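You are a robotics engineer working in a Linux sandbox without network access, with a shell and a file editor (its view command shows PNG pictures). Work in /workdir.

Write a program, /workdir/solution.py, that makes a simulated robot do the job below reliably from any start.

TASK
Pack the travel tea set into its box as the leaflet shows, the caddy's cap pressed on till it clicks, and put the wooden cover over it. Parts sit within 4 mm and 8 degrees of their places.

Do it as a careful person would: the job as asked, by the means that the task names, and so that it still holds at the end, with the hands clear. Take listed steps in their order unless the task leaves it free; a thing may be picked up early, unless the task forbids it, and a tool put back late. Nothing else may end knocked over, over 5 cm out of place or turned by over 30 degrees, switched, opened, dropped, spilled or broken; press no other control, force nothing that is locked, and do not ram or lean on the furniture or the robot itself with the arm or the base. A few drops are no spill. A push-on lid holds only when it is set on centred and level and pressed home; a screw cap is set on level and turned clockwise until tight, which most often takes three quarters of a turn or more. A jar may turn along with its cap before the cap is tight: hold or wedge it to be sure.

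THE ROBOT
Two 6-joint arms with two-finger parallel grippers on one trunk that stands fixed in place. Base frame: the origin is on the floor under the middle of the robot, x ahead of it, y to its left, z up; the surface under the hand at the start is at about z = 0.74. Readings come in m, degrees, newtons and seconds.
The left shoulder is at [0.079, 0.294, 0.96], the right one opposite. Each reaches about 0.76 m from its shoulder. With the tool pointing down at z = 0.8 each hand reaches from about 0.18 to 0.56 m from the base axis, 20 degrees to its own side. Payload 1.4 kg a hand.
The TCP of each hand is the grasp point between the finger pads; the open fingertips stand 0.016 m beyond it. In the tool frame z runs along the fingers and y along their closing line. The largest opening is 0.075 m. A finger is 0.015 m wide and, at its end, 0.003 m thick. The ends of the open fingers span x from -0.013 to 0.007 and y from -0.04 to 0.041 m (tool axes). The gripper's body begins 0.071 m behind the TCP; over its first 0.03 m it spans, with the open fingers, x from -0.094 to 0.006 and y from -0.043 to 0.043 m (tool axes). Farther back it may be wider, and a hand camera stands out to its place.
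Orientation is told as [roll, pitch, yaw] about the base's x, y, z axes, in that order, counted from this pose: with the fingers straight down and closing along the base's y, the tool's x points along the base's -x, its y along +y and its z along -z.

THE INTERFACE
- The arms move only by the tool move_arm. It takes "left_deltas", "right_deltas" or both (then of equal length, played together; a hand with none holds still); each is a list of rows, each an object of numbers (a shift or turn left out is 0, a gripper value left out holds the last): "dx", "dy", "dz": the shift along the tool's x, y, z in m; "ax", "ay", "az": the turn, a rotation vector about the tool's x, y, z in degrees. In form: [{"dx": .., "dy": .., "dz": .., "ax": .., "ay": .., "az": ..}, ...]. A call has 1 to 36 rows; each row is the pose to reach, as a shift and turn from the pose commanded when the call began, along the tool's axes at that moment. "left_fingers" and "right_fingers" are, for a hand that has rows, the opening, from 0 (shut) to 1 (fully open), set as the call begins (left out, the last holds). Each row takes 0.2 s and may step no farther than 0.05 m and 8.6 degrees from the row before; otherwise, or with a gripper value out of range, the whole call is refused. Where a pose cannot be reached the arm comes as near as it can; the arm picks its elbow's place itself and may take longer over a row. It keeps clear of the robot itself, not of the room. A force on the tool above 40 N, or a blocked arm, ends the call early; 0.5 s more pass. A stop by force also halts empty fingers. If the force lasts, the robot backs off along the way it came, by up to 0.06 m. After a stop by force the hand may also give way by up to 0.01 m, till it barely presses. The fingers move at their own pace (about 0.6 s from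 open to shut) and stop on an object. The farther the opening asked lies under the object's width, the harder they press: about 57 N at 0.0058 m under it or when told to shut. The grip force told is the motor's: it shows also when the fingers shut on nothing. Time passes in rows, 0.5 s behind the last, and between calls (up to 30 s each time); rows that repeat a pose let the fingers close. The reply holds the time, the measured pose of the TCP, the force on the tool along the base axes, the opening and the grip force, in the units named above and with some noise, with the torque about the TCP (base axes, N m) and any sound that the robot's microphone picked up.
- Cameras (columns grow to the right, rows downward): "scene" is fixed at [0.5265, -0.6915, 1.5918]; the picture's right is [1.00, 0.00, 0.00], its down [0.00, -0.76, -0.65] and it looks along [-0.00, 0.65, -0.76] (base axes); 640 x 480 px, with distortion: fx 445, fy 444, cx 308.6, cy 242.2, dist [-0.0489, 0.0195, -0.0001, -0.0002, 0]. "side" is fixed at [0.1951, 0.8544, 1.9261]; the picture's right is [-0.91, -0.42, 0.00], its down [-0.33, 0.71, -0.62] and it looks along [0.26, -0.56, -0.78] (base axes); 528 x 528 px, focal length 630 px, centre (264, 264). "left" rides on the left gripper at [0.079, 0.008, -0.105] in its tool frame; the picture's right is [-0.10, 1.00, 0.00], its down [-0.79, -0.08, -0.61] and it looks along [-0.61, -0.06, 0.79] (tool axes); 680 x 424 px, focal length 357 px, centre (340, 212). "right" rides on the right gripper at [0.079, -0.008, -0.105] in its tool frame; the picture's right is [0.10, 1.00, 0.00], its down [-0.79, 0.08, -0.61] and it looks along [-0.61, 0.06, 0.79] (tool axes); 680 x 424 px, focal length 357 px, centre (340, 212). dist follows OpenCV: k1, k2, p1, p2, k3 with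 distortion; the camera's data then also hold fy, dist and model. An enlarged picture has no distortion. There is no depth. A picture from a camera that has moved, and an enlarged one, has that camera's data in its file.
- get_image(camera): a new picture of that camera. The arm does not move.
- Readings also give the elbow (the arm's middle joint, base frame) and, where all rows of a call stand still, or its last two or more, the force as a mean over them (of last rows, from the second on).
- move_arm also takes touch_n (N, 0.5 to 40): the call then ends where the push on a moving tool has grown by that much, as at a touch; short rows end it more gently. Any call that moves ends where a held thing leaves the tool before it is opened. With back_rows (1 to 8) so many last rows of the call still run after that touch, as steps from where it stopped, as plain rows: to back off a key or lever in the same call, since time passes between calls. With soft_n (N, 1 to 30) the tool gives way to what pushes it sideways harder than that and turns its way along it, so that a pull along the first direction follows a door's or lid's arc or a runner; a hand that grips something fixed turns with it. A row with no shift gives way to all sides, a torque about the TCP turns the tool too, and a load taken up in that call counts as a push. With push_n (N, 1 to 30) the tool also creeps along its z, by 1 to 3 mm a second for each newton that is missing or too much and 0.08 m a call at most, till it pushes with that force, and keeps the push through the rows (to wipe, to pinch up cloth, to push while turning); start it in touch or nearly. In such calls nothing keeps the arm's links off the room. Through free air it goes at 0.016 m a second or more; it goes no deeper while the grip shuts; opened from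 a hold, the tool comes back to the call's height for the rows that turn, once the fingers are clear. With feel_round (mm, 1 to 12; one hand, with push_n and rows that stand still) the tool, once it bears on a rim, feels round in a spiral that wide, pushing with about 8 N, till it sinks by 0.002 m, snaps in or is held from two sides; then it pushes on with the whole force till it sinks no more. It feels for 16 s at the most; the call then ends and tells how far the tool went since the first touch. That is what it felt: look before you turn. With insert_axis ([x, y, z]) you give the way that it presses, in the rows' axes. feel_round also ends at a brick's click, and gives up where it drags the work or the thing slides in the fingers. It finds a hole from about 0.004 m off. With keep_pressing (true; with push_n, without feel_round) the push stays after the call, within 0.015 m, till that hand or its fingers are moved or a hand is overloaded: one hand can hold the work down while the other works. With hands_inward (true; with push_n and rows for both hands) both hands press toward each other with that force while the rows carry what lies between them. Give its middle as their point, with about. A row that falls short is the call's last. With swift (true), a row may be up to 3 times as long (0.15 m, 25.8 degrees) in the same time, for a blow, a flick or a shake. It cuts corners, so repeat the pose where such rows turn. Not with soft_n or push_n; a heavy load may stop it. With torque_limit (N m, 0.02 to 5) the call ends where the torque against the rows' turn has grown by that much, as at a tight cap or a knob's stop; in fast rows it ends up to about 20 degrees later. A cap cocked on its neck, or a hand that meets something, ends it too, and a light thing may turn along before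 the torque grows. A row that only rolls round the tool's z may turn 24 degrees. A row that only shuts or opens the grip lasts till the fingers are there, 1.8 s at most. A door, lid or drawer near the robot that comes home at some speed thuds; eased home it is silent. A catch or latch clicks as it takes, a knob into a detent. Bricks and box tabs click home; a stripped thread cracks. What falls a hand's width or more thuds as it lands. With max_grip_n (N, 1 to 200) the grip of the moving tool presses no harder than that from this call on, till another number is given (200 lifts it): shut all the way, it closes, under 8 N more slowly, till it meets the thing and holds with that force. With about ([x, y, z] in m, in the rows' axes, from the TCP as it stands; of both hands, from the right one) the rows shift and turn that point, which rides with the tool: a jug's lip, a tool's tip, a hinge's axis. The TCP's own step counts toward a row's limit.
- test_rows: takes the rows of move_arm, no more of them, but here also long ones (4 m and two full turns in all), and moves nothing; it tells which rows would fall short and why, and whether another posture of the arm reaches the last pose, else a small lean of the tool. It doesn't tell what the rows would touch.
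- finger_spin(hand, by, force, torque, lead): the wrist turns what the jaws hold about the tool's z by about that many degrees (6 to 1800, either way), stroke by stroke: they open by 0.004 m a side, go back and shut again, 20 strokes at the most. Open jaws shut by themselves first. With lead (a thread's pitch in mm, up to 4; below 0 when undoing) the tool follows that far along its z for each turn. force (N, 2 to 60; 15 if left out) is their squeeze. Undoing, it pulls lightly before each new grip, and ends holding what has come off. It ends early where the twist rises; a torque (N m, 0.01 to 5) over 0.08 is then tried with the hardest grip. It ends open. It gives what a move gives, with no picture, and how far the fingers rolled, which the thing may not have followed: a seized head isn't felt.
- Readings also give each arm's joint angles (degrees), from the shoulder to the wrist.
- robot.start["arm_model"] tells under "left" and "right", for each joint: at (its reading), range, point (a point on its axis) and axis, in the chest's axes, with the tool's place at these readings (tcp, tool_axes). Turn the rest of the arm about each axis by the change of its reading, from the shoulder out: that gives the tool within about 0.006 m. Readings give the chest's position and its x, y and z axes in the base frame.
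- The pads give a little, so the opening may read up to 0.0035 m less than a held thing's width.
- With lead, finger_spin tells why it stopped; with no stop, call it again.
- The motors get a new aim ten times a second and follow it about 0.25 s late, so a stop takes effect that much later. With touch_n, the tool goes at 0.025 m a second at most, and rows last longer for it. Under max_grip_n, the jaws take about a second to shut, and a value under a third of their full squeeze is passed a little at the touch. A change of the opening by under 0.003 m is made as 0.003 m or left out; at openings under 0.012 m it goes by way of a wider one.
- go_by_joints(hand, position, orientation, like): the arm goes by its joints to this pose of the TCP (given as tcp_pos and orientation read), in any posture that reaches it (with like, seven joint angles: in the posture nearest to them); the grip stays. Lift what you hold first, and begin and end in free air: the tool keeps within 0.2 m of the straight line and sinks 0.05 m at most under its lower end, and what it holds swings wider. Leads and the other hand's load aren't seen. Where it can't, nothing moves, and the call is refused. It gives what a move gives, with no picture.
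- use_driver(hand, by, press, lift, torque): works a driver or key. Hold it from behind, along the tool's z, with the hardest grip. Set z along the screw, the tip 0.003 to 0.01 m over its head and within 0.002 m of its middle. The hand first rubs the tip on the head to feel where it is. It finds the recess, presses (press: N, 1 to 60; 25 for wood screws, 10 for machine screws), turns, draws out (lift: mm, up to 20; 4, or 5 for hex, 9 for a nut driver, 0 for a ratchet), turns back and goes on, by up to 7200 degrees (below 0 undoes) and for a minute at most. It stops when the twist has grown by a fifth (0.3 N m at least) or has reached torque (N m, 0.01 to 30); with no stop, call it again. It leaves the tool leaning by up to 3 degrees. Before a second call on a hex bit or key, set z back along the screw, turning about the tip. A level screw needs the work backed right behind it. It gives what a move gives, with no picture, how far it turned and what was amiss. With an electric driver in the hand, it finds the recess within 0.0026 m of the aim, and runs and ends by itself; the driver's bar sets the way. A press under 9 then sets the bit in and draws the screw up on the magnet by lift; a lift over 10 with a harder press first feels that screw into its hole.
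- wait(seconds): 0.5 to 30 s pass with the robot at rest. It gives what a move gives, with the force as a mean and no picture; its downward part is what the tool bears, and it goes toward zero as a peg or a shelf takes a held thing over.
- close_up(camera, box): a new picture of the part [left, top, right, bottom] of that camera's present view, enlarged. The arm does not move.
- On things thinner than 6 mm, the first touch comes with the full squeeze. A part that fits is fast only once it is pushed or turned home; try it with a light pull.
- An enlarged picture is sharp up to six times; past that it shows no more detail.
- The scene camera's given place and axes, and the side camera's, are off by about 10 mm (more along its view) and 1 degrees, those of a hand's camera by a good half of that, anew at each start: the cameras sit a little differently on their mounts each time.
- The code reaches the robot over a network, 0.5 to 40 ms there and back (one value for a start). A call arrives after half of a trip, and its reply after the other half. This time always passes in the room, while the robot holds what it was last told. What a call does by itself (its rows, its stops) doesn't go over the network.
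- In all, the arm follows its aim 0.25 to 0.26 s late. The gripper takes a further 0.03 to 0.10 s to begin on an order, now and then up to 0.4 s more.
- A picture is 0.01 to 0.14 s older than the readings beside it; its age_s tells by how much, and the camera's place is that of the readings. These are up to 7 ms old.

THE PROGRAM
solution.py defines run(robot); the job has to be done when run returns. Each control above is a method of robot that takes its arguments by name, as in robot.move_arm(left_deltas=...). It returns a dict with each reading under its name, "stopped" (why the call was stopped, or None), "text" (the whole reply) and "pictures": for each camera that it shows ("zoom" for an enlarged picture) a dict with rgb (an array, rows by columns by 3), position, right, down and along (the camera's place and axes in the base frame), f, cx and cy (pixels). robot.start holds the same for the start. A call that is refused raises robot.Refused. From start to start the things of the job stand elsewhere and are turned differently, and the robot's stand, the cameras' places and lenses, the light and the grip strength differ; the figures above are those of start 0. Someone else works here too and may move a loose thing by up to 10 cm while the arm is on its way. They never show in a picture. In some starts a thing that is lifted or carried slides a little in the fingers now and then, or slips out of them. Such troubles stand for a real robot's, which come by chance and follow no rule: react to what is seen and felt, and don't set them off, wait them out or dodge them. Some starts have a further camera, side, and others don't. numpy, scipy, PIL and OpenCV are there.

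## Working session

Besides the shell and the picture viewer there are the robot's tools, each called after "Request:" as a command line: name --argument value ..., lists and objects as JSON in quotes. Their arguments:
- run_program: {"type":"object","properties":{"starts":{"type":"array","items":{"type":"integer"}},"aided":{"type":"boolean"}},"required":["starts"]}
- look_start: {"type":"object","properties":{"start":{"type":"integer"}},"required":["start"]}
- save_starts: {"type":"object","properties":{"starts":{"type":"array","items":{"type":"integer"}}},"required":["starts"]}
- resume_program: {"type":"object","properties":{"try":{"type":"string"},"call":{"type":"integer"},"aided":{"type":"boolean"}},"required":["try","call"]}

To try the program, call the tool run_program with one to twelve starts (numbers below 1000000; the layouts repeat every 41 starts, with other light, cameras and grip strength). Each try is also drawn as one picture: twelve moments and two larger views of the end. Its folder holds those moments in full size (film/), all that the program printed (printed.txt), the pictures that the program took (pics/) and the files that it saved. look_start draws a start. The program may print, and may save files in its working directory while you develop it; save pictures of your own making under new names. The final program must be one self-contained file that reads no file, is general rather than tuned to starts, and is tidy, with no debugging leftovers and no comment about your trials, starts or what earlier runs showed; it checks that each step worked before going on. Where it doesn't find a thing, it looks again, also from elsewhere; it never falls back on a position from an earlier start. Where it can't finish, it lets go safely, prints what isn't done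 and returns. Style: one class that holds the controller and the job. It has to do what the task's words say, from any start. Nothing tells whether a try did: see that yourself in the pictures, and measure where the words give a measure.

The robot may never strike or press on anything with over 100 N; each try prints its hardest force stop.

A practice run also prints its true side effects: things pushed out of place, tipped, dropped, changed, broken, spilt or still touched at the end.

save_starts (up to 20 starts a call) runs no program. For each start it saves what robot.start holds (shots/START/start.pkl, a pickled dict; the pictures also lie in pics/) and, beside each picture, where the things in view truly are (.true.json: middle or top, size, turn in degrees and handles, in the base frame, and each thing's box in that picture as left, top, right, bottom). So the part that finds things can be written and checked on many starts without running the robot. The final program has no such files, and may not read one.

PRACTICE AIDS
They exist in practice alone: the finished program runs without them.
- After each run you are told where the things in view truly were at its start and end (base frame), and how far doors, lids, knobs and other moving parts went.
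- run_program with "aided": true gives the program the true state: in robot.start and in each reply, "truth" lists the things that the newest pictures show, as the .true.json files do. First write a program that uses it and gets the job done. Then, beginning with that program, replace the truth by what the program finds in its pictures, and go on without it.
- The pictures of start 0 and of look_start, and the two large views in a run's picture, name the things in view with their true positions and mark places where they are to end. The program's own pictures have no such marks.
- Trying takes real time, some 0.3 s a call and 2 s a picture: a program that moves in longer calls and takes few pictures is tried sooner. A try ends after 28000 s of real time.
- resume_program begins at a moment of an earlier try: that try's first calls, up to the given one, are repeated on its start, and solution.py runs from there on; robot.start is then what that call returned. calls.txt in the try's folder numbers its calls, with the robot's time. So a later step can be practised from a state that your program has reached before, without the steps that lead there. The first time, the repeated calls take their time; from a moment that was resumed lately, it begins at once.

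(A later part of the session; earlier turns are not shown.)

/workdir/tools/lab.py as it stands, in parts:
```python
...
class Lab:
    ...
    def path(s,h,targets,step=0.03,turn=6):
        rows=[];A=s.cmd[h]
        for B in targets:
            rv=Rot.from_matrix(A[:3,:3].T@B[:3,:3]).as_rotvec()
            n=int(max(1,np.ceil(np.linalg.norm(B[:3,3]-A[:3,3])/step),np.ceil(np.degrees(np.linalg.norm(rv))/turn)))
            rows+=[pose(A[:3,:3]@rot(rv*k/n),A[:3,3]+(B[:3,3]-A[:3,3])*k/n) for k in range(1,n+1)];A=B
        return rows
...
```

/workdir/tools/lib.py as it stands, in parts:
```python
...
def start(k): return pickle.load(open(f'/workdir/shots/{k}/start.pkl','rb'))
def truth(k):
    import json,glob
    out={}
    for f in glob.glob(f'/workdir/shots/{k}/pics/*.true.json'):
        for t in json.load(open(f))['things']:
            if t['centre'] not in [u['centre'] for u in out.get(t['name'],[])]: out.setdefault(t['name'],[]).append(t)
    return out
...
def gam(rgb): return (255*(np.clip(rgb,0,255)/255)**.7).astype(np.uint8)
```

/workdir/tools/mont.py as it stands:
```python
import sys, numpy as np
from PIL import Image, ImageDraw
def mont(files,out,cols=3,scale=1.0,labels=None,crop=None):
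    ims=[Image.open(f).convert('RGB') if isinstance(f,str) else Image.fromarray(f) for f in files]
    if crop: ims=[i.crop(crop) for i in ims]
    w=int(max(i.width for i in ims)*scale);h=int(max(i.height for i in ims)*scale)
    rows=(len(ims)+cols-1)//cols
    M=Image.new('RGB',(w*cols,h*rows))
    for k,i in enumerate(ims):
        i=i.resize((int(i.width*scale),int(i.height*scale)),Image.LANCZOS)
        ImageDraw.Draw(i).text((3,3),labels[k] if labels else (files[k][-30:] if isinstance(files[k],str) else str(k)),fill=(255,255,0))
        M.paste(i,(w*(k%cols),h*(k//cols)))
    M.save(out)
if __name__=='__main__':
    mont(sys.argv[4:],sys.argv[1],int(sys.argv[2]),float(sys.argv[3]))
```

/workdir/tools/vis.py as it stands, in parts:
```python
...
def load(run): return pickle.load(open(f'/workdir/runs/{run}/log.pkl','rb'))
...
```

```bash
cd /workdir; cat tools/lib.py tools/finger2.py tools/boxfit.py; ls tools/armfit*; cat solution.py | head -150
```

```text
import sys,pickle; sys.path.insert(0,'/workdir/tools')
import glob as _g
for _f in sorted(_g.glob('/workdir/src/[a-f]_*.py')): exec(compile(open(_f).read(),_f,'exec'))
from mont import mont
import vis
np.set_printoptions(precision=4,suppress=True,linewidth=170)
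NAMES=dict(cup='green china cup',bowl='green brewing bowl',jug='brown sharing jug',lid='green bowl lid',caddy='red tea caddy',cap='gold caddy cap',tongs='bamboo cup tongs',box='tea set box',cover='wooden box cover')
def start(k): return pickle.load(open(f'/workdir/shots/{k}/start.pkl','rb'))
def truth(k):
    import json,glob
    out={}
    for f in glob.glob(f'/workdir/shots/{k}/pics/*.true.json'):
        for t in json.load(open(f))['things']:
            if t['centre'] not in [u['centre'] for u in out.get(t['name'],[])]: out.setdefault(t['name'],[]).append(t)
    return out
def true_frame(t): return upright(t['centre'][:2]+[t['foot_top_z'][0]],np.radians(t['yaw']+90))
def gam(rgb): return (255*(np.clip(rgb,0,255)/255)**.7).astype(np.uint8)
from finger import *
from scipy.sparse import lil_matrix
import json
# outline of one finger: root outer ... tip ... far root ; (x,t,z) mm
A0=np.array([[7,20.6,-46],[6.9,13.6,-29],[6.5,7.2,-12.9],[6.2,2.5,15],[5.3,0,14.8],[-5,0,14.7],[-17.4,0,.7],[-35.2,1.1,-19.5],[-49.1,2,-35]],float)
def edges(V,w,h):
    P=[];T=[];S=[];sgn=1 if h=='left' else -1
    for k,sg in enumerate((-sgn,sgn)):
        Q=place(V/1000,w,sg)
        for i,n in enumerate((7,7,12,2,3,4,8,6)):
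            p,t=seg(Q[i],Q[i+1],n);P.append(p);T.append(-t*sg*-1)
    return np.concatenate(P),np.concatenate(T)
def lum(rgb): return cv2.GaussianBlur(rgb.astype(np.float32),(0,0),0.6)
def coarse(v,V):
    P,T=edges(V,v['w'],v['h']);F=cv2.GaussianBlur(v['F'][...,0],(0,0),2.5);gx=cv2.Sobel(F,-1,1,0)/8;gy=cv2.Sobel(F,-1,0,1)/8;m=np.hypot(gx,gy)+0.03;G=np.dstack([gx/m,gy/m])
    g=np.stack(np.meshgrid(*[np.arange(-.016,.0161,.001)]*2,np.arange(-.024,.0241,.002)),-1).reshape(-1,3)
    C=v['C'];_,n=normals(v['p'],C,P,T);Q=((P-C[:3,3])@C[:3,:3])[None]-g[:,None]
    uv=(Q[...,:2]/Q[...,2:]*v['p']['f']+[339.5,211.5]).astype(np.float32)
    s=(cv2.remap(G,uv[...,0],uv[...,1],cv2.INTER_LINEAR)*n).sum(2).mean(1)
    v['C']=C@twist(np.r_[g[s.argmax()],0,0,0]);v['s']=(s.max(),s.min())
def meas(v,V,L):
    P,T=edges(V,v['w'],v['h']);uv,n=normals(v['p'],v['C'],P,T)
    off,m=measure(v['G'],uv,n,L,4,np.tile([.58,.58,.58],(len(P),1)))
    v['ok']=(m>0)&(uv[:,1]<420)&(uv[:,0]>4)&(uv[:,0]<675);v['tg']=uv+off[:,None]*n;v['n']=n
def res(v,V,C):
    return (((proj(v['p'],C,edges(V,v['w'],v['h'])[0])-v['tg'])*v['n']).sum(1))[v['ok']]
def dev(v,C):
    D=np.linalg.inv(nominal(v['h']))@C;return np.r_[D[:3,3],Rot.from_matrix(D[:3,:3]).as_rotvec()]
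SG=np.r_[.005,.005,.008,.01,.01,.01]
if __name__=='__main__':
    W=[]
    def add(p,h,w): W.append(dict(p=p,h=h,w=w,F=np.log(lum(p['rgb'])+20),G=lum(p['rgb'][...,[0,0,0]]),C=nominal(h)))
    for k in range(40):
        s=pickle.load(open(f'../shots/{k}/start.pkl','rb'))
        for h in ('left','right'): add(s['pictures'][h],h,s[h+'_width'])
    V=A0.copy();V0=V.copy();SV=np.full(V.shape,4.);SV[4:6,1]=0.02;SV[[0,1,7,8],2]=0.3;SV=SV.ravel()
    for v in W: coarse(v,V)
    print([np.round(v['s'],2) for v in W[:6]])
    for L in (10,8,6,5,4,3,3,2.5,2.5,2.5):
        H=np.diag(SV**-2);b=(V-V0).ravel()/SV**2;back=[]
        for v in W:
            meas(v,V,L);r=res(v,V,v['C']);sc=max(L/6,0.5);w=1/(1+(r/sc)**2)/(2*sc)**2
            Jc=np.array([(res(v,V,v['C']@twist(e*1e-5))-r)/1e-5 for e in np.eye(6)]).T
            Jg=np.array([(res(v,V+e.reshape(V.shape)*.01,v['C'])-r)/.01 for e in np.eye(V.size)]).T
            Hc=Jc.T@(w[:,None]*Jc)+np.diag(SG**-2);bc=Jc.T@(w*r)+dev(v,v['C'])/SG**2;X=Jc.T@(w[:,None]*Jg)
            H+=Jg.T@(w[:,None]*Jg)-X.T@np.linalg.solve(Hc,X);b+=Jg.T@(w*r)-X.T@np.linalg.solve(Hc,bc);back.append((Hc,bc,X));v['q']=(np.abs(r)<1).sum()/len(v['ok'])
        d=-np.linalg.solve(H,b);V=V+d.reshape(V.shape)
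        for v,(Hc,bc,X) in zip(W,back): v['C']=v['C']@twist(-np.linalg.solve(Hc,bc+X@d))
        print(L,np.mean([v['q'] for v in W]),np.min([v['q'] for v in W]))
    print(V.round(1));D=np.array([dev(v,v['C']) for v in W]);print(D.mean(0),D.std(0),np.abs(D).max(0))
    pickle.dump((V,[v['C'] for v in W]),open('../finger.pkl','wb'))
    o=np.argsort([v['q'] for v in W]);g=lambda a:(255*(a/255.)**0.5).astype(np.uint8)
    mont([draw(g(W[i]['p']['rgb']),proj(p0,W[i]['C'],edges(V,W[i]['w'],W[i]['h'])[0]),s=1) for i in list(o[:3])+[0,1,6]],'../view/m2.png',3,1)
from vis import *
g0=dict(fx=81,fy=119,zt=25,h1x=39,h1y=76,r1=27,h2x=39,h2y=-5,r2=27,h3x=39,h3y=-79,r3=24,h4x=-41,h4y=81,r4=21.5)
def boxm(g):
    g={k:v/1000 for k,v in g.items()};x,y,z=g['fx'],g['fy'],g['zt']
    c=[(x,y,z),(-x,y,z),(-x,-y,z),(x,-y,z)]
    return cat([seg(c[i],c[(i+1)%4],40) for i in range(4)]+[ring((g[f'h{i}x'],g[f'h{i}y']),g[f'r{i}'],z,40) for i in (1,2,3,4)])
def setup(e,B):
    p=e['pic'];v=dict(p=p,F=feats(undist(p)),C=np.linalg.inv(B)@campose(p),e=e); v['C0']=v['C'].copy()
    rgb=p['rgb'].astype(float); f=v['F']
    dark=((cv2.GaussianBlur(rgb,(0,0),2).max(2)<62)&(np.abs(f[...,2])<0.2)).astype(np.uint8)
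    n,lab=cv2.connectedComponents(dark); m=(lab==lab[330,300])&(lab>0) if e['cam'] in('left','right') else dark*0
    v['mask']=cv2.dilate(m.astype(np.uint8),np.ones((9,9)))>0
    return v
def visible(v,uv,C,P):
    H,W=v['F'].shape[:2];ok=(uv[:,0]>4)&(uv[:,0]<W-5)&(uv[:,1]>4)&(uv[:,1]<H-5)&((P-C[:3,3])@C[:3,2]>0.03)
    ii=np.clip(uv,0,[W-1,H-1]).astype(int);return ok&~v['mask'][ii[:,1],ii[:,0]]
def coarse(v,P,T):
    F=cv2.GaussianBlur(v['F'],(0,0),2.0);gx=cv2.Sobel(F,-1,1,0)/8;gy=cv2.Sobel(F,-1,0,1)/8
    S=np.dstack([(gx*gx).sum(2),(gx*gy).sum(2),(gy*gy).sum(2)]);S/=(S[...,0]+S[...,2]+0.015**2)[...,None]
    S=np.dstack([S[...,0]-S[...,2],2*S[...,1]]);S[v['mask']]=0
    best=[];k=356/v['p']['f']; rngr=7 if k>0.9 else 2.5; st=0.5 if k>0.9 else 0.08
    for rz in np.radians(np.arange(-6,6.1,1.5) if k>0.9 else [-1,0,1]):
      for rx in np.radians(np.arange(-rngr,rngr+.01,st)):
        Cs=[v['C0']@twist(np.array([0,0,0,rx,ry,rz])) for ry in np.radians(np.arange(-rngr,rngr+.01,st))]
        _,n=normals(v['p'],Cs[len(Cs)//2],P[::2],T[::2])
        uv=np.array([proj(v['p'],C,P[::2]) for C in Cs]).astype(np.float32)
        s=cv2.remap(S,uv[...,0],uv[...,1],cv2.INTER_LINEAR);sc=(s[...,0]*(n[:,0]**2-n[:,1]**2)+s[...,1]*2*n[:,0]*n[:,1]).sum(1)
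        best.append((sc.max(),Cs[sc.argmax()]))
    v['C']=max(best,key=lambda b:b[0])[1]
def refine(v,P,T,Ls=(12,9,6,4,3,2,2)):
    for L in Ls:
        C=v['C'];uv,n=normals(v['p'],C,P,T);ok=visible(v,uv,C,P);off,m=measure(v['F'],uv,n,L)
        ok&=m>0;tg=(uv+off[:,None]*n)[ok];n=n[ok];Q=P[ok]
        f=lambda x:np.r_[((proj(v['p'],twist(x)@C,Q)-tg)*n).sum(1),x*L]
        r=least_squares(f,np.zeros(6),loss='cauchy',f_scale=L/6,x_scale=[.01]*3+[.05]*3);v['C']=twist(r.x)@C
    v['ok']=ok;v['tg']=tg;v['n']=n;v['res']=r.fun[:-6]
    v['q']=(np.abs(v['res'])<1).sum()/visible(v,uv,C,P).sum()
if __name__=='__main__':
    V=[];g=dict(g0)
    for run in ['005_start2','005_start14']:
        D=load(run);t=[t for t in D['start']['truth'] if t['name']=='tea set box'][0]
        B=pose(rot([0,0,np.radians(t['yaw']+90)]),t['centre'][:2]+[0.74])
        for e in D['log']:
            if e['tag'] in('box','cal'):
                v=setup(e,B);v['run']=run;v['B']=B;coarse(v,*boxm(g));refine(v,*boxm(g));V.append(v);print(e['cam'],round(v['q'],2),end='; ',flush=True)
    keys=[k for k in g if k not in('fy','zt')]
    for it in range(12):
        G=[v for v in V if v['q']>0.5]
        # Schur step
        H=np.zeros((len(keys),)*2);b=np.zeros(len(keys));P,T=boxm(g);Pk=[boxm({**g,k:g[k]+0.01})[0] for k in keys]
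        for v in G:
            f=lambda C,P:((proj(v['p'],C,P[v['ok']])-v['tg'])*v['n']).sum(1)
            r=f(v['C'],P);w=1/(1+(r/0.7)**2)
            Jc=np.array([(f(twist(np.eye(6)[i]*1e-5)@v['C'],P)-r)/1e-5 for i in range(6)]).T;Jg=np.array([(f(v['C'],Q)-r)/0.01 for Q in Pk]).T
            Jg=Jg-Jc@np.linalg.solve(Jc.T@(w[:,None]*Jc),Jc.T@(w[:,None]*Jg));H+=Jg.T@(w[:,None]*Jg);b+=Jg.T@(w*r)
        for k,d in zip(keys,-np.linalg.solve(H,b)):g[k]+=d
        for v in V:refine(v,*boxm(g),Ls=(4,2.5) if v['q']>0.7 else (12,8,5,3,2))
        print(len(G),np.mean([v['q'] for v in V]),{k:round(float(x),2) for k,x in g.items()})
    from mont import mont
    ims=[draw(v['p']['rgb'],proj(v['p'],v['C'],boxm(g)[0]),s=1) for v in V]
    o=np.argsort([v['q'] for v in V]);print([round(V[i]['q'],2) for i in o])
    mont([ims[i] for i in list(o[:6])+[0,1,50,51,10,70]],'view/m.png',3)
    pickle.dump((g,[{k:v[k] for k in('C','C0','q','run','B')}|dict(cam=v['e']['cam'],read=v['e']['read'],cmd=v['e']['cmd'],pic={a:b for a,b in v['p'].items() if a!='rgb'}) for v in V]),open('boxfit.pkl','wb'))
tools/armfit.py
tools/armfit2.py
import numpy as np, pickle
from scipy.spatial.transform import Rotation as Rot
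from scipy.optimize import least_squares
R0=np.diag([-1.,1,-1])
def rot(v): return Rot.from_rotvec(v).as_matrix()
def pose(R,p):
    T=np.eye(4);T[:3,:3]=R;T[:3,3]=p;return T
def aim(p,tilt,az,roll=0):
    return pose(rot([0,0,np.radians(az)])@rot([0,-np.radians(tilt),0])@R0@rot([0,0,np.radians(roll)]),p)
def from_reading(r,h):
    return pose(Rot.from_euler('xyz',r[h+'_orientation'],degrees=True).as_matrix()@R0,r[h+'_tcp_pos'])
J=[0,1,3,4,5,6]
class Arm:
    def __init__(s,start,h):
        m=start['arm_model'][h]; c=np.array(start['chest position'])
        s.at=np.radians(m['at'])[J]; s.pt=np.array(m['point'])[J]+c; s.ax=np.array(m['axis'])[J]; s.ax/=np.linalg.norm(s.ax,axis=1)[:,None]
        s.rng=np.radians(m['range'])[J]; A=np.array(m['tool_axes']).T; u,_,v=np.linalg.svd(A)
        s.T=pose(u@v,np.array(m['tcp'])+c)
    def chain(s,q):
        T=np.eye(4);P=[];A=[];Ts=[]
        for i in range(6):
            P.append(T[:3,:3]@s.pt[i]+T[:3,3]);A.append(T[:3,:3]@s.ax[i])
            R=rot(s.ax[i]*(q[i]-s.at[i])); T=T@pose(R,s.pt[i]-R@s.pt[i]);Ts.append(T)
        return T@s.T,np.array(P),np.array(A),Ts
    def fk(s,q): return s.chain(q)[0]
    def ik(s,T,q0=None):
        q=s.at.copy() if q0 is None else np.array(q0,float)
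        for it in range(100):
            F,P,A,_=s.chain(q)
            e=np.r_[T[:3,3]-F[:3,3],0.3*Rot.from_matrix(T[:3,:3]@F[:3,:3].T).as_rotvec()]
            if np.linalg.norm(e)<1e-6:break
            Jm=np.r_[np.cross(A,F[:3,3]-P).T,0.3*A.T]
            d=np.linalg.solve(Jm.T@Jm+(1e-6+0.05*e@e)*np.eye(6),Jm.T@e); d*=min(1,0.3/np.abs(d).max())
            q=np.clip(q+d,s.rng[:,0],s.rng[:,1])
        return q,np.linalg.norm(e)
import cv2, time
class Lab:
    def __init__(s,robot):
        s.r=robot; s.st=robot.start; s.last=robot.start; s.log=[]
        s.arm={h:Arm(s.st,h) for h in ('left','right')}
        s.cmd={h:from_reading(s.st,h) for h in ('left','right')}
        s.truth={}
        for t in s.st.get('truth',[]): s.truth.setdefault(t['name'],[]).append(t)
    def path(s,h,targets,step=0.03,turn=6):
        rows=[];A=s.cmd[h]
        for B in targets:
            rv=Rot.from_matrix(A[:3,:3].T@B[:3,:3]).as_rotvec()
            n=int(max(1,np.ceil(np.linalg.norm(B[:3,3]-A[:3,3])/step),np.ceil(np.degrees(np.linalg.norm(rv))/turn)))
            rows+=[pose(A[:3,:3]@rot(rv*k/n),A[:3,3]+(B[:3,3]-A[:3,3])*k/n) for k in range(1,n+1)];A=B
        return rows
    def move(s,h,*targets,step=0.03,turn=6,hold=0,fingers=None,**kw):
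        P=s.path(h,targets,step,turn); P+=[P[-1]]*hold
        while P:
            part,P=P[:36],P[36:];rows=[]
            for T in part:
                D=np.linalg.inv(s.cmd[h])@T; rv=np.degrees(Rot.from_matrix(D[:3,:3]).as_rotvec())
                rows.append(dict(zip(('dx','dy','dz','ax','ay','az'),map(float,np.r_[D[:3,3],rv]))))
            a={h+'_deltas':rows}
            if fingers is not None:a[h+'_fingers']=fingers
            r=s.r.move_arm(**a,**kw); s.last=r; s.cmd[h]=part[-1]
            if r['stopped']:
                print('STOP',r['stopped']); s.cmd[h]=from_reading(r,h); break
        return r
    def shot(s,cam,box=None,tag=''):
        r=s.r.get_image(camera=cam) if box is None else s.r.close_up(camera=cam,box=[float(b) for b in box])
        p=r['pictures'][cam if box is None else 'zoom']
        s.log.append(dict(cam=cam,zoom=box is not None,tag=tag,pic=p,read={k:v for k,v in s.last.items() if k not in('pictures','text','truth')},cmd={k:v.copy() for k,v in s.cmd.items()},truth=r.get('truth')))
        return p
    def zoom(s,cam,P,size,tag=''):
        c=s.st['pictures'][cam]; d=np.array(P)-c['position']; z=d@c['along']
        u=c['cx']+c['f']*(d@c['right'])/z; v=c['cy']+c['f']*(d@c['down'])/z; H,W=c['rgb'].shape[:2]
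        h=max(c['f']*size/z/2,H/12); w=h*W/H
        u=np.clip(u,w,W-w);v=np.clip(v,h,H-h)
        return s.shot(cam,[u-w,v-h,u+w,v+h],tag)
    def save(s):
        pickle.dump(dict(start=s.st,log=s.log),open('log.pkl','wb'))
def look(L,h,P,d,elev,az,size=None,tag=''):
    T=aim([0,0,0],52-elev,az); al=T[:3,:3]@np.array([-0.5,0,0.866]); cam=np.array(P)-d*al
    T[:3,3]=cam-T[:3,:3]@np.array([0.079,0,-0.105])
    q,e=L.arm[h].ik(T)
    print(tag,np.round(T[:3,3],3),np.round(cam,3),round(e,4),np.round(np.degrees(q)))
    if e>1e-3:return
    up=lambda T:pose(T[:3,:3],[T[0,3],T[1,3],max(T[2,3],0.9)])
    L.move(h,up(L.cmd[h]),up(T),T); p=L.shot(h,tag=tag)
    if size:
        w=356*size/d/2; L.shot(h,[340-w*1.6,max(0,155-w),340+w*1.6,155+w],tag)
def run(robot):
    L=Lab(robot); g=lambda n,i=0:np.array(L.truth[n][i]['centre']); box=g('tea set box')
    L.move('left',aim([0.3,0.4,0.95],20,0)); L.move('right',aim([0.3,-0.4,0.95],20,0))
    rec=[]
    for h,sg in (('left',1),('right',-1)):
        for a in (0,-sg*40): look(L,h,box,0.3,45,a,None,'cal')
    L.move('left',aim([0.3,0.4,0.95],20,0)); L.move('right',aim([0.3,-0.4,0.95],20,0))
    cups=sorted([np.array(t['centre']) for t in L.truth['green china cup']],key=lambda c:c[0])
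    for h,n,P,az in [('left','cup',cups[0],0),('left','lid',g('green bowl lid'),28),('left','jug',g('brown sharing jug'),0),('right','caddy',g('red tea caddy'),0),('right','cap',g('gold caddy cap'),0),('right','bowl',g('green brewing bowl'),0),('right','tongs',g('bamboo cup tongs'),0)]:
        look(L,h,P,0.24,17,az,0.16 if n=='tongs' else 0.11,n)
        look(L,h,P,0.22,60,az,0.16 if n=='tongs' else 0.11,n)
    L.move('left',aim([0.3,0.4,0.95],20,0))
    c=g('wooden box cover')
    look(L,'right',c+[0,0,0.045],0.3,10,15,0.12,'handle')
    look(L,'right',c+[0,0,0.045],0.3,35,35,0.12,'handle')
    look(L,'right',box+[-0.04,-0.03,0.01],0.22,70,0,0.14,'cradle')
    # the two grippers look at each other
    L.move('right',aim([0.38,-0.12,0.93],45,70))
    for az in (0,-90):
        L.move('left',aim([0.38,0.12,0.92],0,az)); L.shot('right',tag='grip')
    L.move('right',aim([0.3,-0.4,0.95],20,0))
    A=L.arm['left'];T=aim([0.52,0.0,0.86],35,-35);L.move('left',aim([0.45,0.0,0.9],35,-35),T);q0,_=A.ik(T)
    seq=[0.3*k for k in range(1,9)]+[2.4-0.2*k for k in range(1,19)]+[-1.2+0.2*k for k in range(1,15)]+[0,1.6,-1,0.5,-1.5,0,1,2]
    for s in seq:
        q=q0+np.radians(s)*np.array([1,1,1,-1,1,1]); r=L.move('left',A.fk(q))
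        rec.append((q,r['left_joint angles'],r['left_tcp_pos'],r['left_orientation'],r['left_force']))
    pickle.dump(rec,open('rec.pkl','wb'))
    L.save()
```

```bash
cd /workdir; cat tools/armfit2.py; cat tools/vis.py tools/mont.py; cat start0/pics/000_scene.true.json 2>/dev/null | head -80; ls shots/0 shots/0/pics runs/006_start12
```

```text
from armfit import *
# link masses (guess) at rough centres
def torques(A,q):
    T,P,Ax,Ts=A.chain(q)
    pts=[(0.5*(P[1]+P[2]),1.2,1),(0.5*(P[2]+P[3]),1.0,2),(0.5*(P[3]+P[4]),0.45,3),(0.5*(P[4]+P[5]),0.4,4),(tf(T,np.array([-0.04,0,-0.09])),0.7,5)]
    tau=np.zeros(6)
    for c,m,l in pts:
        for j in range(l+1): tau[j]+=np.cross(c-P[j],[0,0,-9.81*m])@Ax[j]
    return tau
def fit(s,use,verbose=False):
    run,h,A,M,qs,Cs,W=s
    keep=[i for i,v in enumerate(W) if v['q']>0.925]
    tau=np.array([torques(A,q) for q in qs]); lag=np.array([A.ik(v['cmd'][h],q)[0]-q for q,v in zip(qs,W)])
    def res(x):
        out=[]
        for i in keep:
            q=qs[i]+x[:6]
            if 'comp' in use:q=q+x[18:24]*tau[i]*0.01
            if 'lag' in use:q=q+x[24:30]*lag[i]
            if 'sgn' in use:q=q+x[30:36]*np.tanh(tau[i]/0.1)*0.01
            if 'gain' in use:q=q+x[36:42]*(qs[i]-qs.mean(0))*0.1
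            C=twist(x[12:18],W[0]['B'][:3,3])@A.fk(q)@twist(x[6:12])@M
            E=Cs[i]@np.linalg.inv(C); tcp=tf(C@np.linalg.inv(M),np.zeros(3))
            out.append(np.r_[(tf(E,tcp)-tcp)*1000,np.degrees(Rot.from_matrix(E[:3,:3]).as_rotvec())*2.5])
        return np.array(out)
    sig=np.r_[[0.05]*6,[0.01]*3,[0.05]*3,[0.0005,0.0005,0.003,1e-4,1e-4,0.005],[2]*6,[1]*6,[1]*6,[1]*6]
    r=least_squares(lambda x:np.r_[res(x).ravel(),0.4*x/sig],np.zeros(42),x_scale=sig,loss='soft_l1');x=r.x;e=res(x)
    print(run,h,use,'rms mm',np.round(np.sqrt((e[:,:3]**2).mean(0)),2),'deg',np.round(np.sqrt((e[:,3:]**2).mean(0))/2.5,2))
    if verbose:print('   off',np.round(np.degrees(x[:6]),2),'tool',np.round(x[6:9]*1000,1),np.round(np.degrees(x[9:12]),2),'box',np.round(x[12:15]*1000,1),'\n   comp',np.round(x[18:24],2),'lag',np.round(x[24:30],2),'sgn',np.round(x[30:36],2),'gain',np.round(x[36:42],2))
    return e
if __name__=='__main__':
  for s in sets:
    fit(s,[],True);fit(s,['comp'],True);fit(s,['lag']);fit(s,['comp','lag'],True);e=fit(s,['comp','lag','sgn','gain'],True)
  print(np.array([torques(s[2],q) for q in s[4]]))
import numpy as np, cv2, pickle, sys
sys.path.insert(0,'/workdir/tools')
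from kin import *
from PIL import Image
np.set_printoptions(precision=4,suppress=True,linewidth=170)
def campose(p):
    R=np.array([p['right'],p['down'],p['along']]).T;u,_,v=np.linalg.svd(R);return pose(u@v,p['position'])
def undist(p):
    if 'dist' in p and np.any(p['dist']):
        K=np.array([[p['f'],0,p['cx']],[0,p.get('fy',p['f']),p['cy']],[0,0,1]]);K2=K.copy();K2[1,1]=p['f']
        return cv2.undistort(p['rgb'],K,np.array(p['dist'],float),None,K2)
    return p['rgb']
def proj(p,C,P):
    Q=(np.atleast_2d(P)-C[:3,3])@C[:3,:3]
    return Q[:,:2]/np.maximum(Q[:,2:],1e-3)*p['f']+[p['cx']-.5,p['cy']-.5]
def unproj(p,C,uv,z):
    uv=np.atleast_2d(uv).astype(float)
    d=np.c_[(uv-[p['cx']-.5,p['cy']-.5])/p['f'],np.ones(len(uv))]@C[:3,:3].T
    return C[:3,3]+d*((z-C[2,3])/d[:,2])[:,None]
def twist(x,c=np.zeros(3)):
    R=rot(x[3:6]);return pose(R,c+x[:3]-R@c)
def tf(T,P): return P@T[:3,:3].T+T[:3,3]
def load(run): return pickle.load(open(f'/workdir/runs/{run}/log.pkl','rb'))
def draw(img,uv,col=(255,0,0),s=2,base=None):
    im=cv2.resize(img,None,fx=s,fy=s,interpolation=cv2.INTER_CUBIC) if base is None else base
    for u,v in uv:
        if abs(u)<5000 and abs(v)<5000: cv2.circle(im,(int(((u+.5)*s-.5)*16),int(((v+.5)*s-.5)*16)),12,col,-1,cv2.LINE_AA,4)
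    return im
def feats(rgb,blur=0.6):
    f=cv2.GaussianBlur(rgb.astype(np.float32),(0,0),blur); f=np.log(f+20)
    return np.dstack([f.mean(2),2*(f[...,1]-f[...,0]),1.4*(f[...,1]-f[...,2])])
def samp(F,uv):
    sh=uv.shape[:-1]; m=uv.reshape(sh[0],-1,2).astype(np.float32)
    return cv2.remap(F,m[...,0],m[...,1],cv2.INTER_CUBIC,borderMode=cv2.BORDER_REPLICATE).reshape(sh+(-1,))
def measure(F,uv,n,L,floor=0.02,W=None):
    s=np.arange(-L-1,L+1.01,0.5); t=np.c_[-n[:,1],n[:,0]]
    pr=sum(samp(F,uv[:,None]+s[None,:,None]*n[:,None]+k*t[:,None]) for k in(-1,0,1))/3
    g=pr[:,2:]-pr[:,:-2]; s=s[1:-1]
    m=np.linalg.norm(g,axis=2)
    if W is not None:
        sg=np.abs(W).sum(1)>0; m[sg]=np.einsum('nsc,nc->ns',g[sg],W[sg])
    pk=(m[:,1:-1]>=m[:,:-2])&(m[:,1:-1]>m[:,2:])&(m[:,1:-1]>floor)
    sc=np.where(pk,np.sqrt(np.maximum(m[:,1:-1],0))*np.exp(-0.5*(s[1:-1]/(0.6*L))**2),0)
    k=sc.argmax(1)+1;i=np.arange(len(uv));a,b,c=m[i,k-1],m[i,k],m[i,k+1]
    off=s[k]+0.25*(a-c)/np.minimum(a-2*b+c,-1e-9)
    ok=sc.max(1)>0
    return np.where(ok,off,0),np.where(ok,b,0)
def seg(a,b,n):
    a=np.array(a,float);b=np.array(b,float);t=(np.arange(n)+.5)/n
    return a+t[:,None]*(b-a),np.tile((b-a)/np.linalg.norm(b-a),(n,1))
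def ring(c,r,z,n=40):
    a=(np.arange(n)+.5)*2*np.pi/n
    return np.c_[c[0]+r*np.cos(a),c[1]+r*np.sin(a),np.full(n,z)],np.c_[-np.sin(a),np.cos(a),np.zeros(n)]
def cat(L): return [np.concatenate(x) for x in zip(*L)]
def normals(p,C,P,T):
    uv=proj(p,C,P);t=proj(p,C,P+1e-4*T)-uv;t/=np.linalg.norm(t,axis=1)[:,None]+1e-12
    return uv,np.c_[-t[:,1],t[:,0]]
import sys, numpy as np
from PIL import Image, ImageDraw
def mont(files,out,cols=3,scale=1.0,labels=None,crop=None):
    ims=[Image.open(f).convert('RGB') if isinstance(f,str) else Image.fromarray(f) for f in files]
    if crop: ims=[i.crop(crop) for i in ims]
    w=int(max(i.width for i in ims)*scale);h=int(max(i.height for i in ims)*scale)
    rows=(len(ims)+cols-1)//cols
    M=Image.new('RGB',(w*cols,h*rows))
    for k,i in enumerate(ims):
        i=i.resize((int(i.width*scale),int(i.height*scale)),Image.LANCZOS)
        ImageDraw.Draw(i).text((3,3),labels[k] if labels else (files[k][-30:] if isinstance(files[k],str) else str(k)),fill=(255,255,0))
        M.paste(i,(w*(k%cols),h*(k//cols)))
    M.save(out)
if __name__=='__main__':
    mont(sys.argv[4:],sys.argv[1],int(sys.argv[2]),float(sys.argv[3]))
runs/006_start12:
calls.txt
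film
film.png
log.pkl
pics
printed.txt
rec.pkl
solution.py

shots/0:
pics
start.pkl

shots/0/pics:
000_left.json
000_left.png
000_left.true.json
000_right.json
000_right.png
000_right.true.json
000_scene.json
000_scene.png
000_scene.true.json
000_side.json
000_side.png
000_side.true.json
```

View /workdir/start0/pics/000_scene.png

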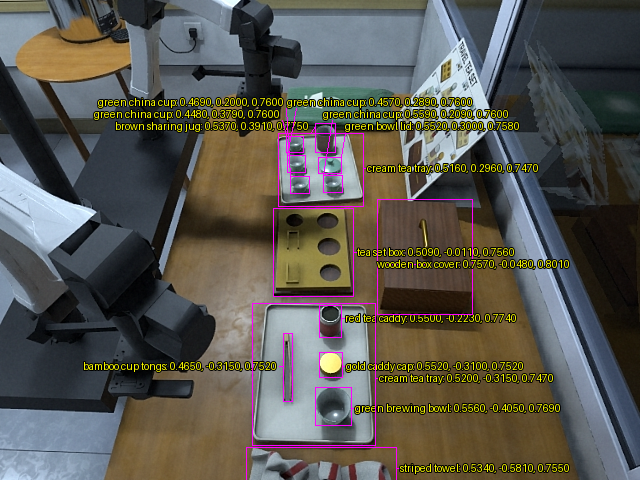

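View /workdir/start0/pics/000_left.png

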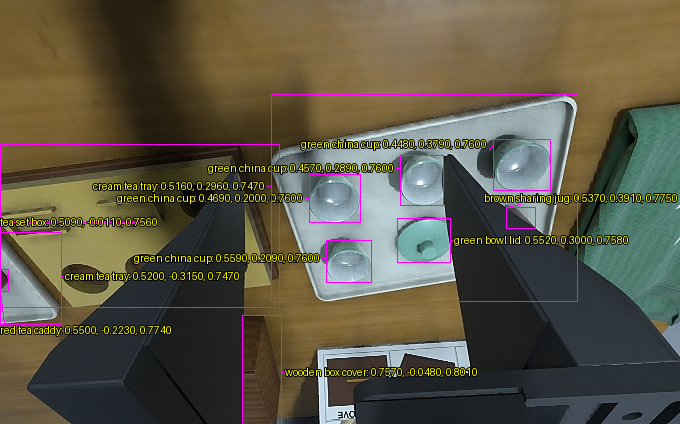

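```bash
cd /workdir; python -c "
import sys; sys.path.insert(0,'tools')
from lib import *
s=start(0)
for k,v in s.items():
    if k not in('pictures',): print(k, str(v)[:700])
print({k:{a:(b if a!='rgb' else b.shape) for a,b in v.items()} for k,v in s['pictures'].items()})
for n,ts in truth(0).items(): print(n,ts[0])
"; cat runs/006_start12/calls.txt | head -12; ls runs/006_start12/pics | head -50
```

```text
stopped None
text t: 0.0
left_tcp_pos: [0.3381, 0.2036, 0.9636]
left_orientation: [-0.5, -0.2, 0.1]
left_force: [-0.1, 0.6, -0.4]
left_ft_torque: [-0.02, -0.03, 0.02]
left_width: 0.0752
left_grip_force: 0.1
left_joint angles: [16.4, 13.8, 0.0, 92.8, 73.0, 89.6, 16.5]
left_elbow: [0.1399, 0.2771, 1.216]
right_tcp_pos: [0.2819, -0.4335, 0.9991]
right_orientation: [-0.7, 0.1, -0.2]
right_force: [-0.4, 0.8, 0.7]
right_ft_torque: [-0.04, -0.01, -0.03]
right_width: 0.0752
right_grip_force: 0.1
right_joint angles: [-26.3, 5.4, 0.0, 94.6, 79.8, 90.7, -26.1]
right_elbow: [0.1, -0.3201, 1.2231]
chest position: [-0.0001, 0.0, 0.96]
chest axes: [[1.0, 0.0, 0.0], [0.0, 1.0, 0.0], [0.0, 0.0, 1.0]]
t 0.0
left_tcp_pos [0.3381, 0.2036, 0.9636]
left_orientation [-0.5, -0.2, 0.1]
left_force [-0.1, 0.6, -0.4]
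left_ft_torque [-0.02, -0.03, 0.02]
left_width 0.0752
left_grip_force 0.1
left_joint angles [16.4, 13.8, 0.0, 92.8, 73.0, 89.6, 16.5]
left_elbow [0.1399, 0.2771, 1.216]
right_tcp_pos [0.2819, -0.4335, 0.9991]
right_orientation [-0.7, 0.1, -0.2]
right_force [-0.4, 0.8, 0.7]
right_ft_torque [-0.04, -0.01, -0.03]
right_width 0.0752
right_grip_force 0.1
right_joint angles [-26.3, 5.4, 0.0, 94.6, 79.8, 90.7, -26.1]
right_elbow [0.1, -0.3201, 1.2231]
chest position [-0.0001, 0.0, 0.96]
chest axes [[1.0, 0.0, 0.0], [0.0, 1.0, 0.0], [0.0, 0.0, 1.0]]
arm_model {'left': {'at': [16.42, 13.78, 0.0, 92.84, 73.03, 89.55, 16.49], 'range': [[-148.0, 173.0], [-88.0, 118.0], [0.0, 0.0], [2.0, 175.0], [-88.0, 88.0], [2.0, 178.0], [-118.0, 118.0]], 'point': [[0.06, 0.3, -0.0409], [0.0792, 0.2943, 0.0], [0.0792, 0.2943, 0.0], [0.1395, 0.2765, 0.2564], [0.3812, 0.2053, 0.2438], [0.4195, 0.1941, 0.1701], [0.3817, 0.2049, 0.1345]], 'axis': [[0.0, 0.0, -1.0], [0.2827, 0.9592, 0.0], [0.0, 0.0, 0.0], [0.2827, 0.9592, 0.0], [0.2827, 0.9592, 0.0], [0.9592, -0.2827, 0.0061], [-0.0036, 0.0093, 1.0]], 'slides': [False, False, False, False, False, False, False], 'tcp': [0.3382, 0.2036, 0.0034], 'tool_axes': [[-1.0, -0.0012, -0.0036], [-0.0012, 1.0, -0.0093], [0.0036, -0.
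{'scene': {'position': array([ 0.5265, -0.6915,  1.5918]), 'right': array([1.    , 0.0044, 0.    ]), 'down': array([ 0.0034, -0.7605, -0.6493]), 'along': array([-0.0029,  0.6493, -0.7605]), 'f': 445.0, 'cx': 308.6, 'cy': 242.2, 'fy': 444.0, 'dist': array([-0.0489,  0.0195, -0.0001, -0.0002,  0.    ]), 'model': 'radial', 'age_s': 0.11, 'rgb': (480, 640, 3)}, 'right': {'position': array([ 0.2033, -0.4397,  1.1043]), 'right': array([-0.094 ,  0.9955, -0.0113]), 'down': array([0.7879, 0.0814, 0.6104]), 'along': array([ 0.6086,  0.0484, -0.792 ]), 'f': 356.6, 'cx': 340.0, 'cy': 212.0, 'age_s': 0.101, 'rgb': (424, 680, 3)}, 'left': {'position': array([0.2581, 0.2123, 1.0686]), 'right': array([ 0.0963,  0.9953, -0.008 ]), 'down': array([ 0.7847, -0.0709,  0.6159]), 'along': array([ 0.6124, -0.0655, -0.7878]), 'f': 356.6, 'cx': 340.0, 'cy': 212.0, 'age_s': 0.093, 'rgb': (424, 680, 3)}, 'side': {'position': array([0.1951, 0.8544, 1.9261]), 'right': array([-0.9062, -0.4228,  0.    ]), 'down': array([-0.3308,  0.7089, -0.6229]), 'along': array([ 0.2634, -0.5645, -0.7823]), 'f': 629.8, 'cx': 264.0, 'cy': 264.0, 'age_s': 0.093, 'rgb': (528, 528, 3)}}
tea set box {'name': 'tea set box', 'centre': [0.509, -0.011, 0.756], 'size': [0.258, 0.18, 0.033], 'yaw': -88.0, 'tilt': 0, 'foot_top_z': [0.74, 0.773], 'box': [241, 228, 350, 320]}
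green brewing bowl {'name': 'green brewing bowl', 'centre': [0.556, -0.405, 0.769], 'size': [0.064, 0.064, 0.05], 'yaw': 0.0, 'tilt': 0, 'foot_top_z': [0.744, 0.794], 'box': [329, 135, 353, 161]}
green bowl lid {'name': 'green bowl lid', 'centre': [0.552, 0.3, 0.758], 'size': [0.066, 0.066, 0.028], 'yaw': 7.0, 'tilt': 0, 'foot_top_z': [0.744, 0.772], 'box': [205, 348, 236, 376]}
brown sharing jug {'name': 'brown sharing jug', 'centre': [0.537, 0.391, 0.775], 'size': [0.064, 0.056, 0.062], 'yaw': -83.0, 'tilt': 0, 'foot_top_z': [0.744, 0.806], 'box': [190, 373, 219, 410]}
green china cup {'name': 'green china cup', 'centre': [0.559, 0.209, 0.76], 'size': [0.05, 0.05, 0.032], 'yaw': 7.0, 'tilt': 0, 'foot_top_z': [0.744, 0.776], 'box': [225, 311, 248, 334]}
red tea caddy {'name': 'red tea caddy', 'centre': [0.55, -0.223, 0.774], 'size': [0.046, 0.046, 0.06], 'yaw': 0.0, 'tilt': 0, 'foot_top_z': [0.744, 0.804], 'box': [307, 179, 326, 200]}
bamboo cup tongs {'name': 'bamboo cup tongs', 'centre': [0.465, -0.315, 0.752], 'size': [0.14, 0.017, 0.016], 'yaw': -86.0, 'tilt': 0, 'foot_top_z': [0.744, 0.76], 'box': [356, 166, 369, 192]}
wooden box cover {'name': 'wooden box cover', 'centre': [0.757, -0.048, 0.801], 'size': [0.258, 0.18, 0.121], 'yaw': -93.0, 'tilt': 0, 'foot_top_z': [0.74, 0.861], 'handles': [[0.757, -0.048, 0.853]], 'box': [149, 154, 269, 271]}
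gold caddy cap {'name': 'gold caddy cap', 'centre': [0.552, -0.31, 0.752], 'size': [0.046, 0.046, 0.016], 'yaw': 0.0, 'tilt': 0, 'foot_top_z': [0.744, 0.76], 'box': [319, 169, 337, 185]}
cream tea tray {'name': 'cream tea tray', 'centre': [0.516, 0.296, 0.747], 'size': [0.29, 0.22, 0.014], 'yaw': -83.0, 'tilt': 0, 'foot_top_z': [0.74, 0.754], 'box': [162, 300, 305, 445]}
striped towel {'name': 'striped towel', 'centre': [0.534, -0.581, 0.755], 'corners': [[0.414, -0.473, 0.753], [0.416, -0.686, 0.741], [0.668, -0.673, 0.744], [0.645, -0.493, 0.742]], 'top_z': 0.786, 'own_corners': [[0.664, -0.546, 0.741], [0.413, -0.479, 0.741], [0.416, -0.686, 0.741], [0.668, -0.673, 0.744]], 'lies_open': 0.34, 'box': [320, 91, 418, 156]}
1 2.0 s move_arm
2 4.8 s move_arm
3 8.7 s move_arm
4 8.8 s get_image
5 11.1 s move_arm
6 11.2 s get_image
7 14.3 s move_arm
8 14.4 s get_image
9 16.7 s move_arm
10 16.8 s get_image
11 20.0 s move_arm
12 23.2 s move_arm
000_left.json
000_left.png
000_right.json
000_right.png
000_scene.json
000_scene.png
000_side.json
000_side.png
005_left.json
005_left.png
007_left.json
007_left.png
010_right.json
010_right.png
012_right.json
012_right.png
018_left.json
018_left.png
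019_zoom.json
019_zoom.png
021_left.json
021_left.png
022_zoom.json
022_zoom.png
025_left.json
025_left.png
026_zoom.json
026_zoom.png
028_left.json
028_left.png
029_zoom.json
029_zoom.png
032_right.json
032_right.png
033_zoom.json
033_zoom.png
035_right.json
035_right.png
036_zoom.json
036_zoom.png
039_right.json
039_right.png
040_zoom.json
040_zoom.png
042_right.json
042_right.png
043_zoom.json
043_zoom.png
046_right.json
046_right.png
```

```bash
cd /workdir; python -c "
import sys; sys.path.insert(0,'tools')
from lib import *
D=vis.load('006_start12')
L=[e for e in D['log'] if not e['zoom']]
print([(i,e['tag']) for i,e in enumerate(L)])
mont([gam(L[i]['pic']['rgb']) for i in (0,1,4,5,8,9,16,17,18,19,20,21)],'view/m.png',3,0.8)
"
```

```text
[(0, 'cal'), (1, 'cal'), (2, 'cal'), (3, 'cal'), (4, 'cup'), (5, 'cup'), (6, 'lid'), (7, 'jug'), (8, 'caddy'), (9, 'cap'), (10, 'bowl'), (11, 'tongs'), (12, 'tongs'), (13, 'handle'), (14, 'grip'), (15, 'grip')]Traceback (most recent call last):
  File "<string>", line 7, in <module>
    mont([gam(L[i]['pic']['rgb']) for i in (0,1,4,5,8,9,16,17,18,19,20,21)],'view/m.png',3,0.8)
              ~^^^
IndexError: list index out of range
```

```bash
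cd /workdir; python -c "
import sys; sys.path.insert(0,'tools')
from lib import *
D=vis.load('006_start12')
L=[e for e in D['log'] if not e['zoom']]
mont([gam(L[i]['pic']['rgb']) for i in (0,1,4,5,6,7,8,11,12,13,14,15)],'view/m.png',3,0.8)
"
```

```text
(no output)
```

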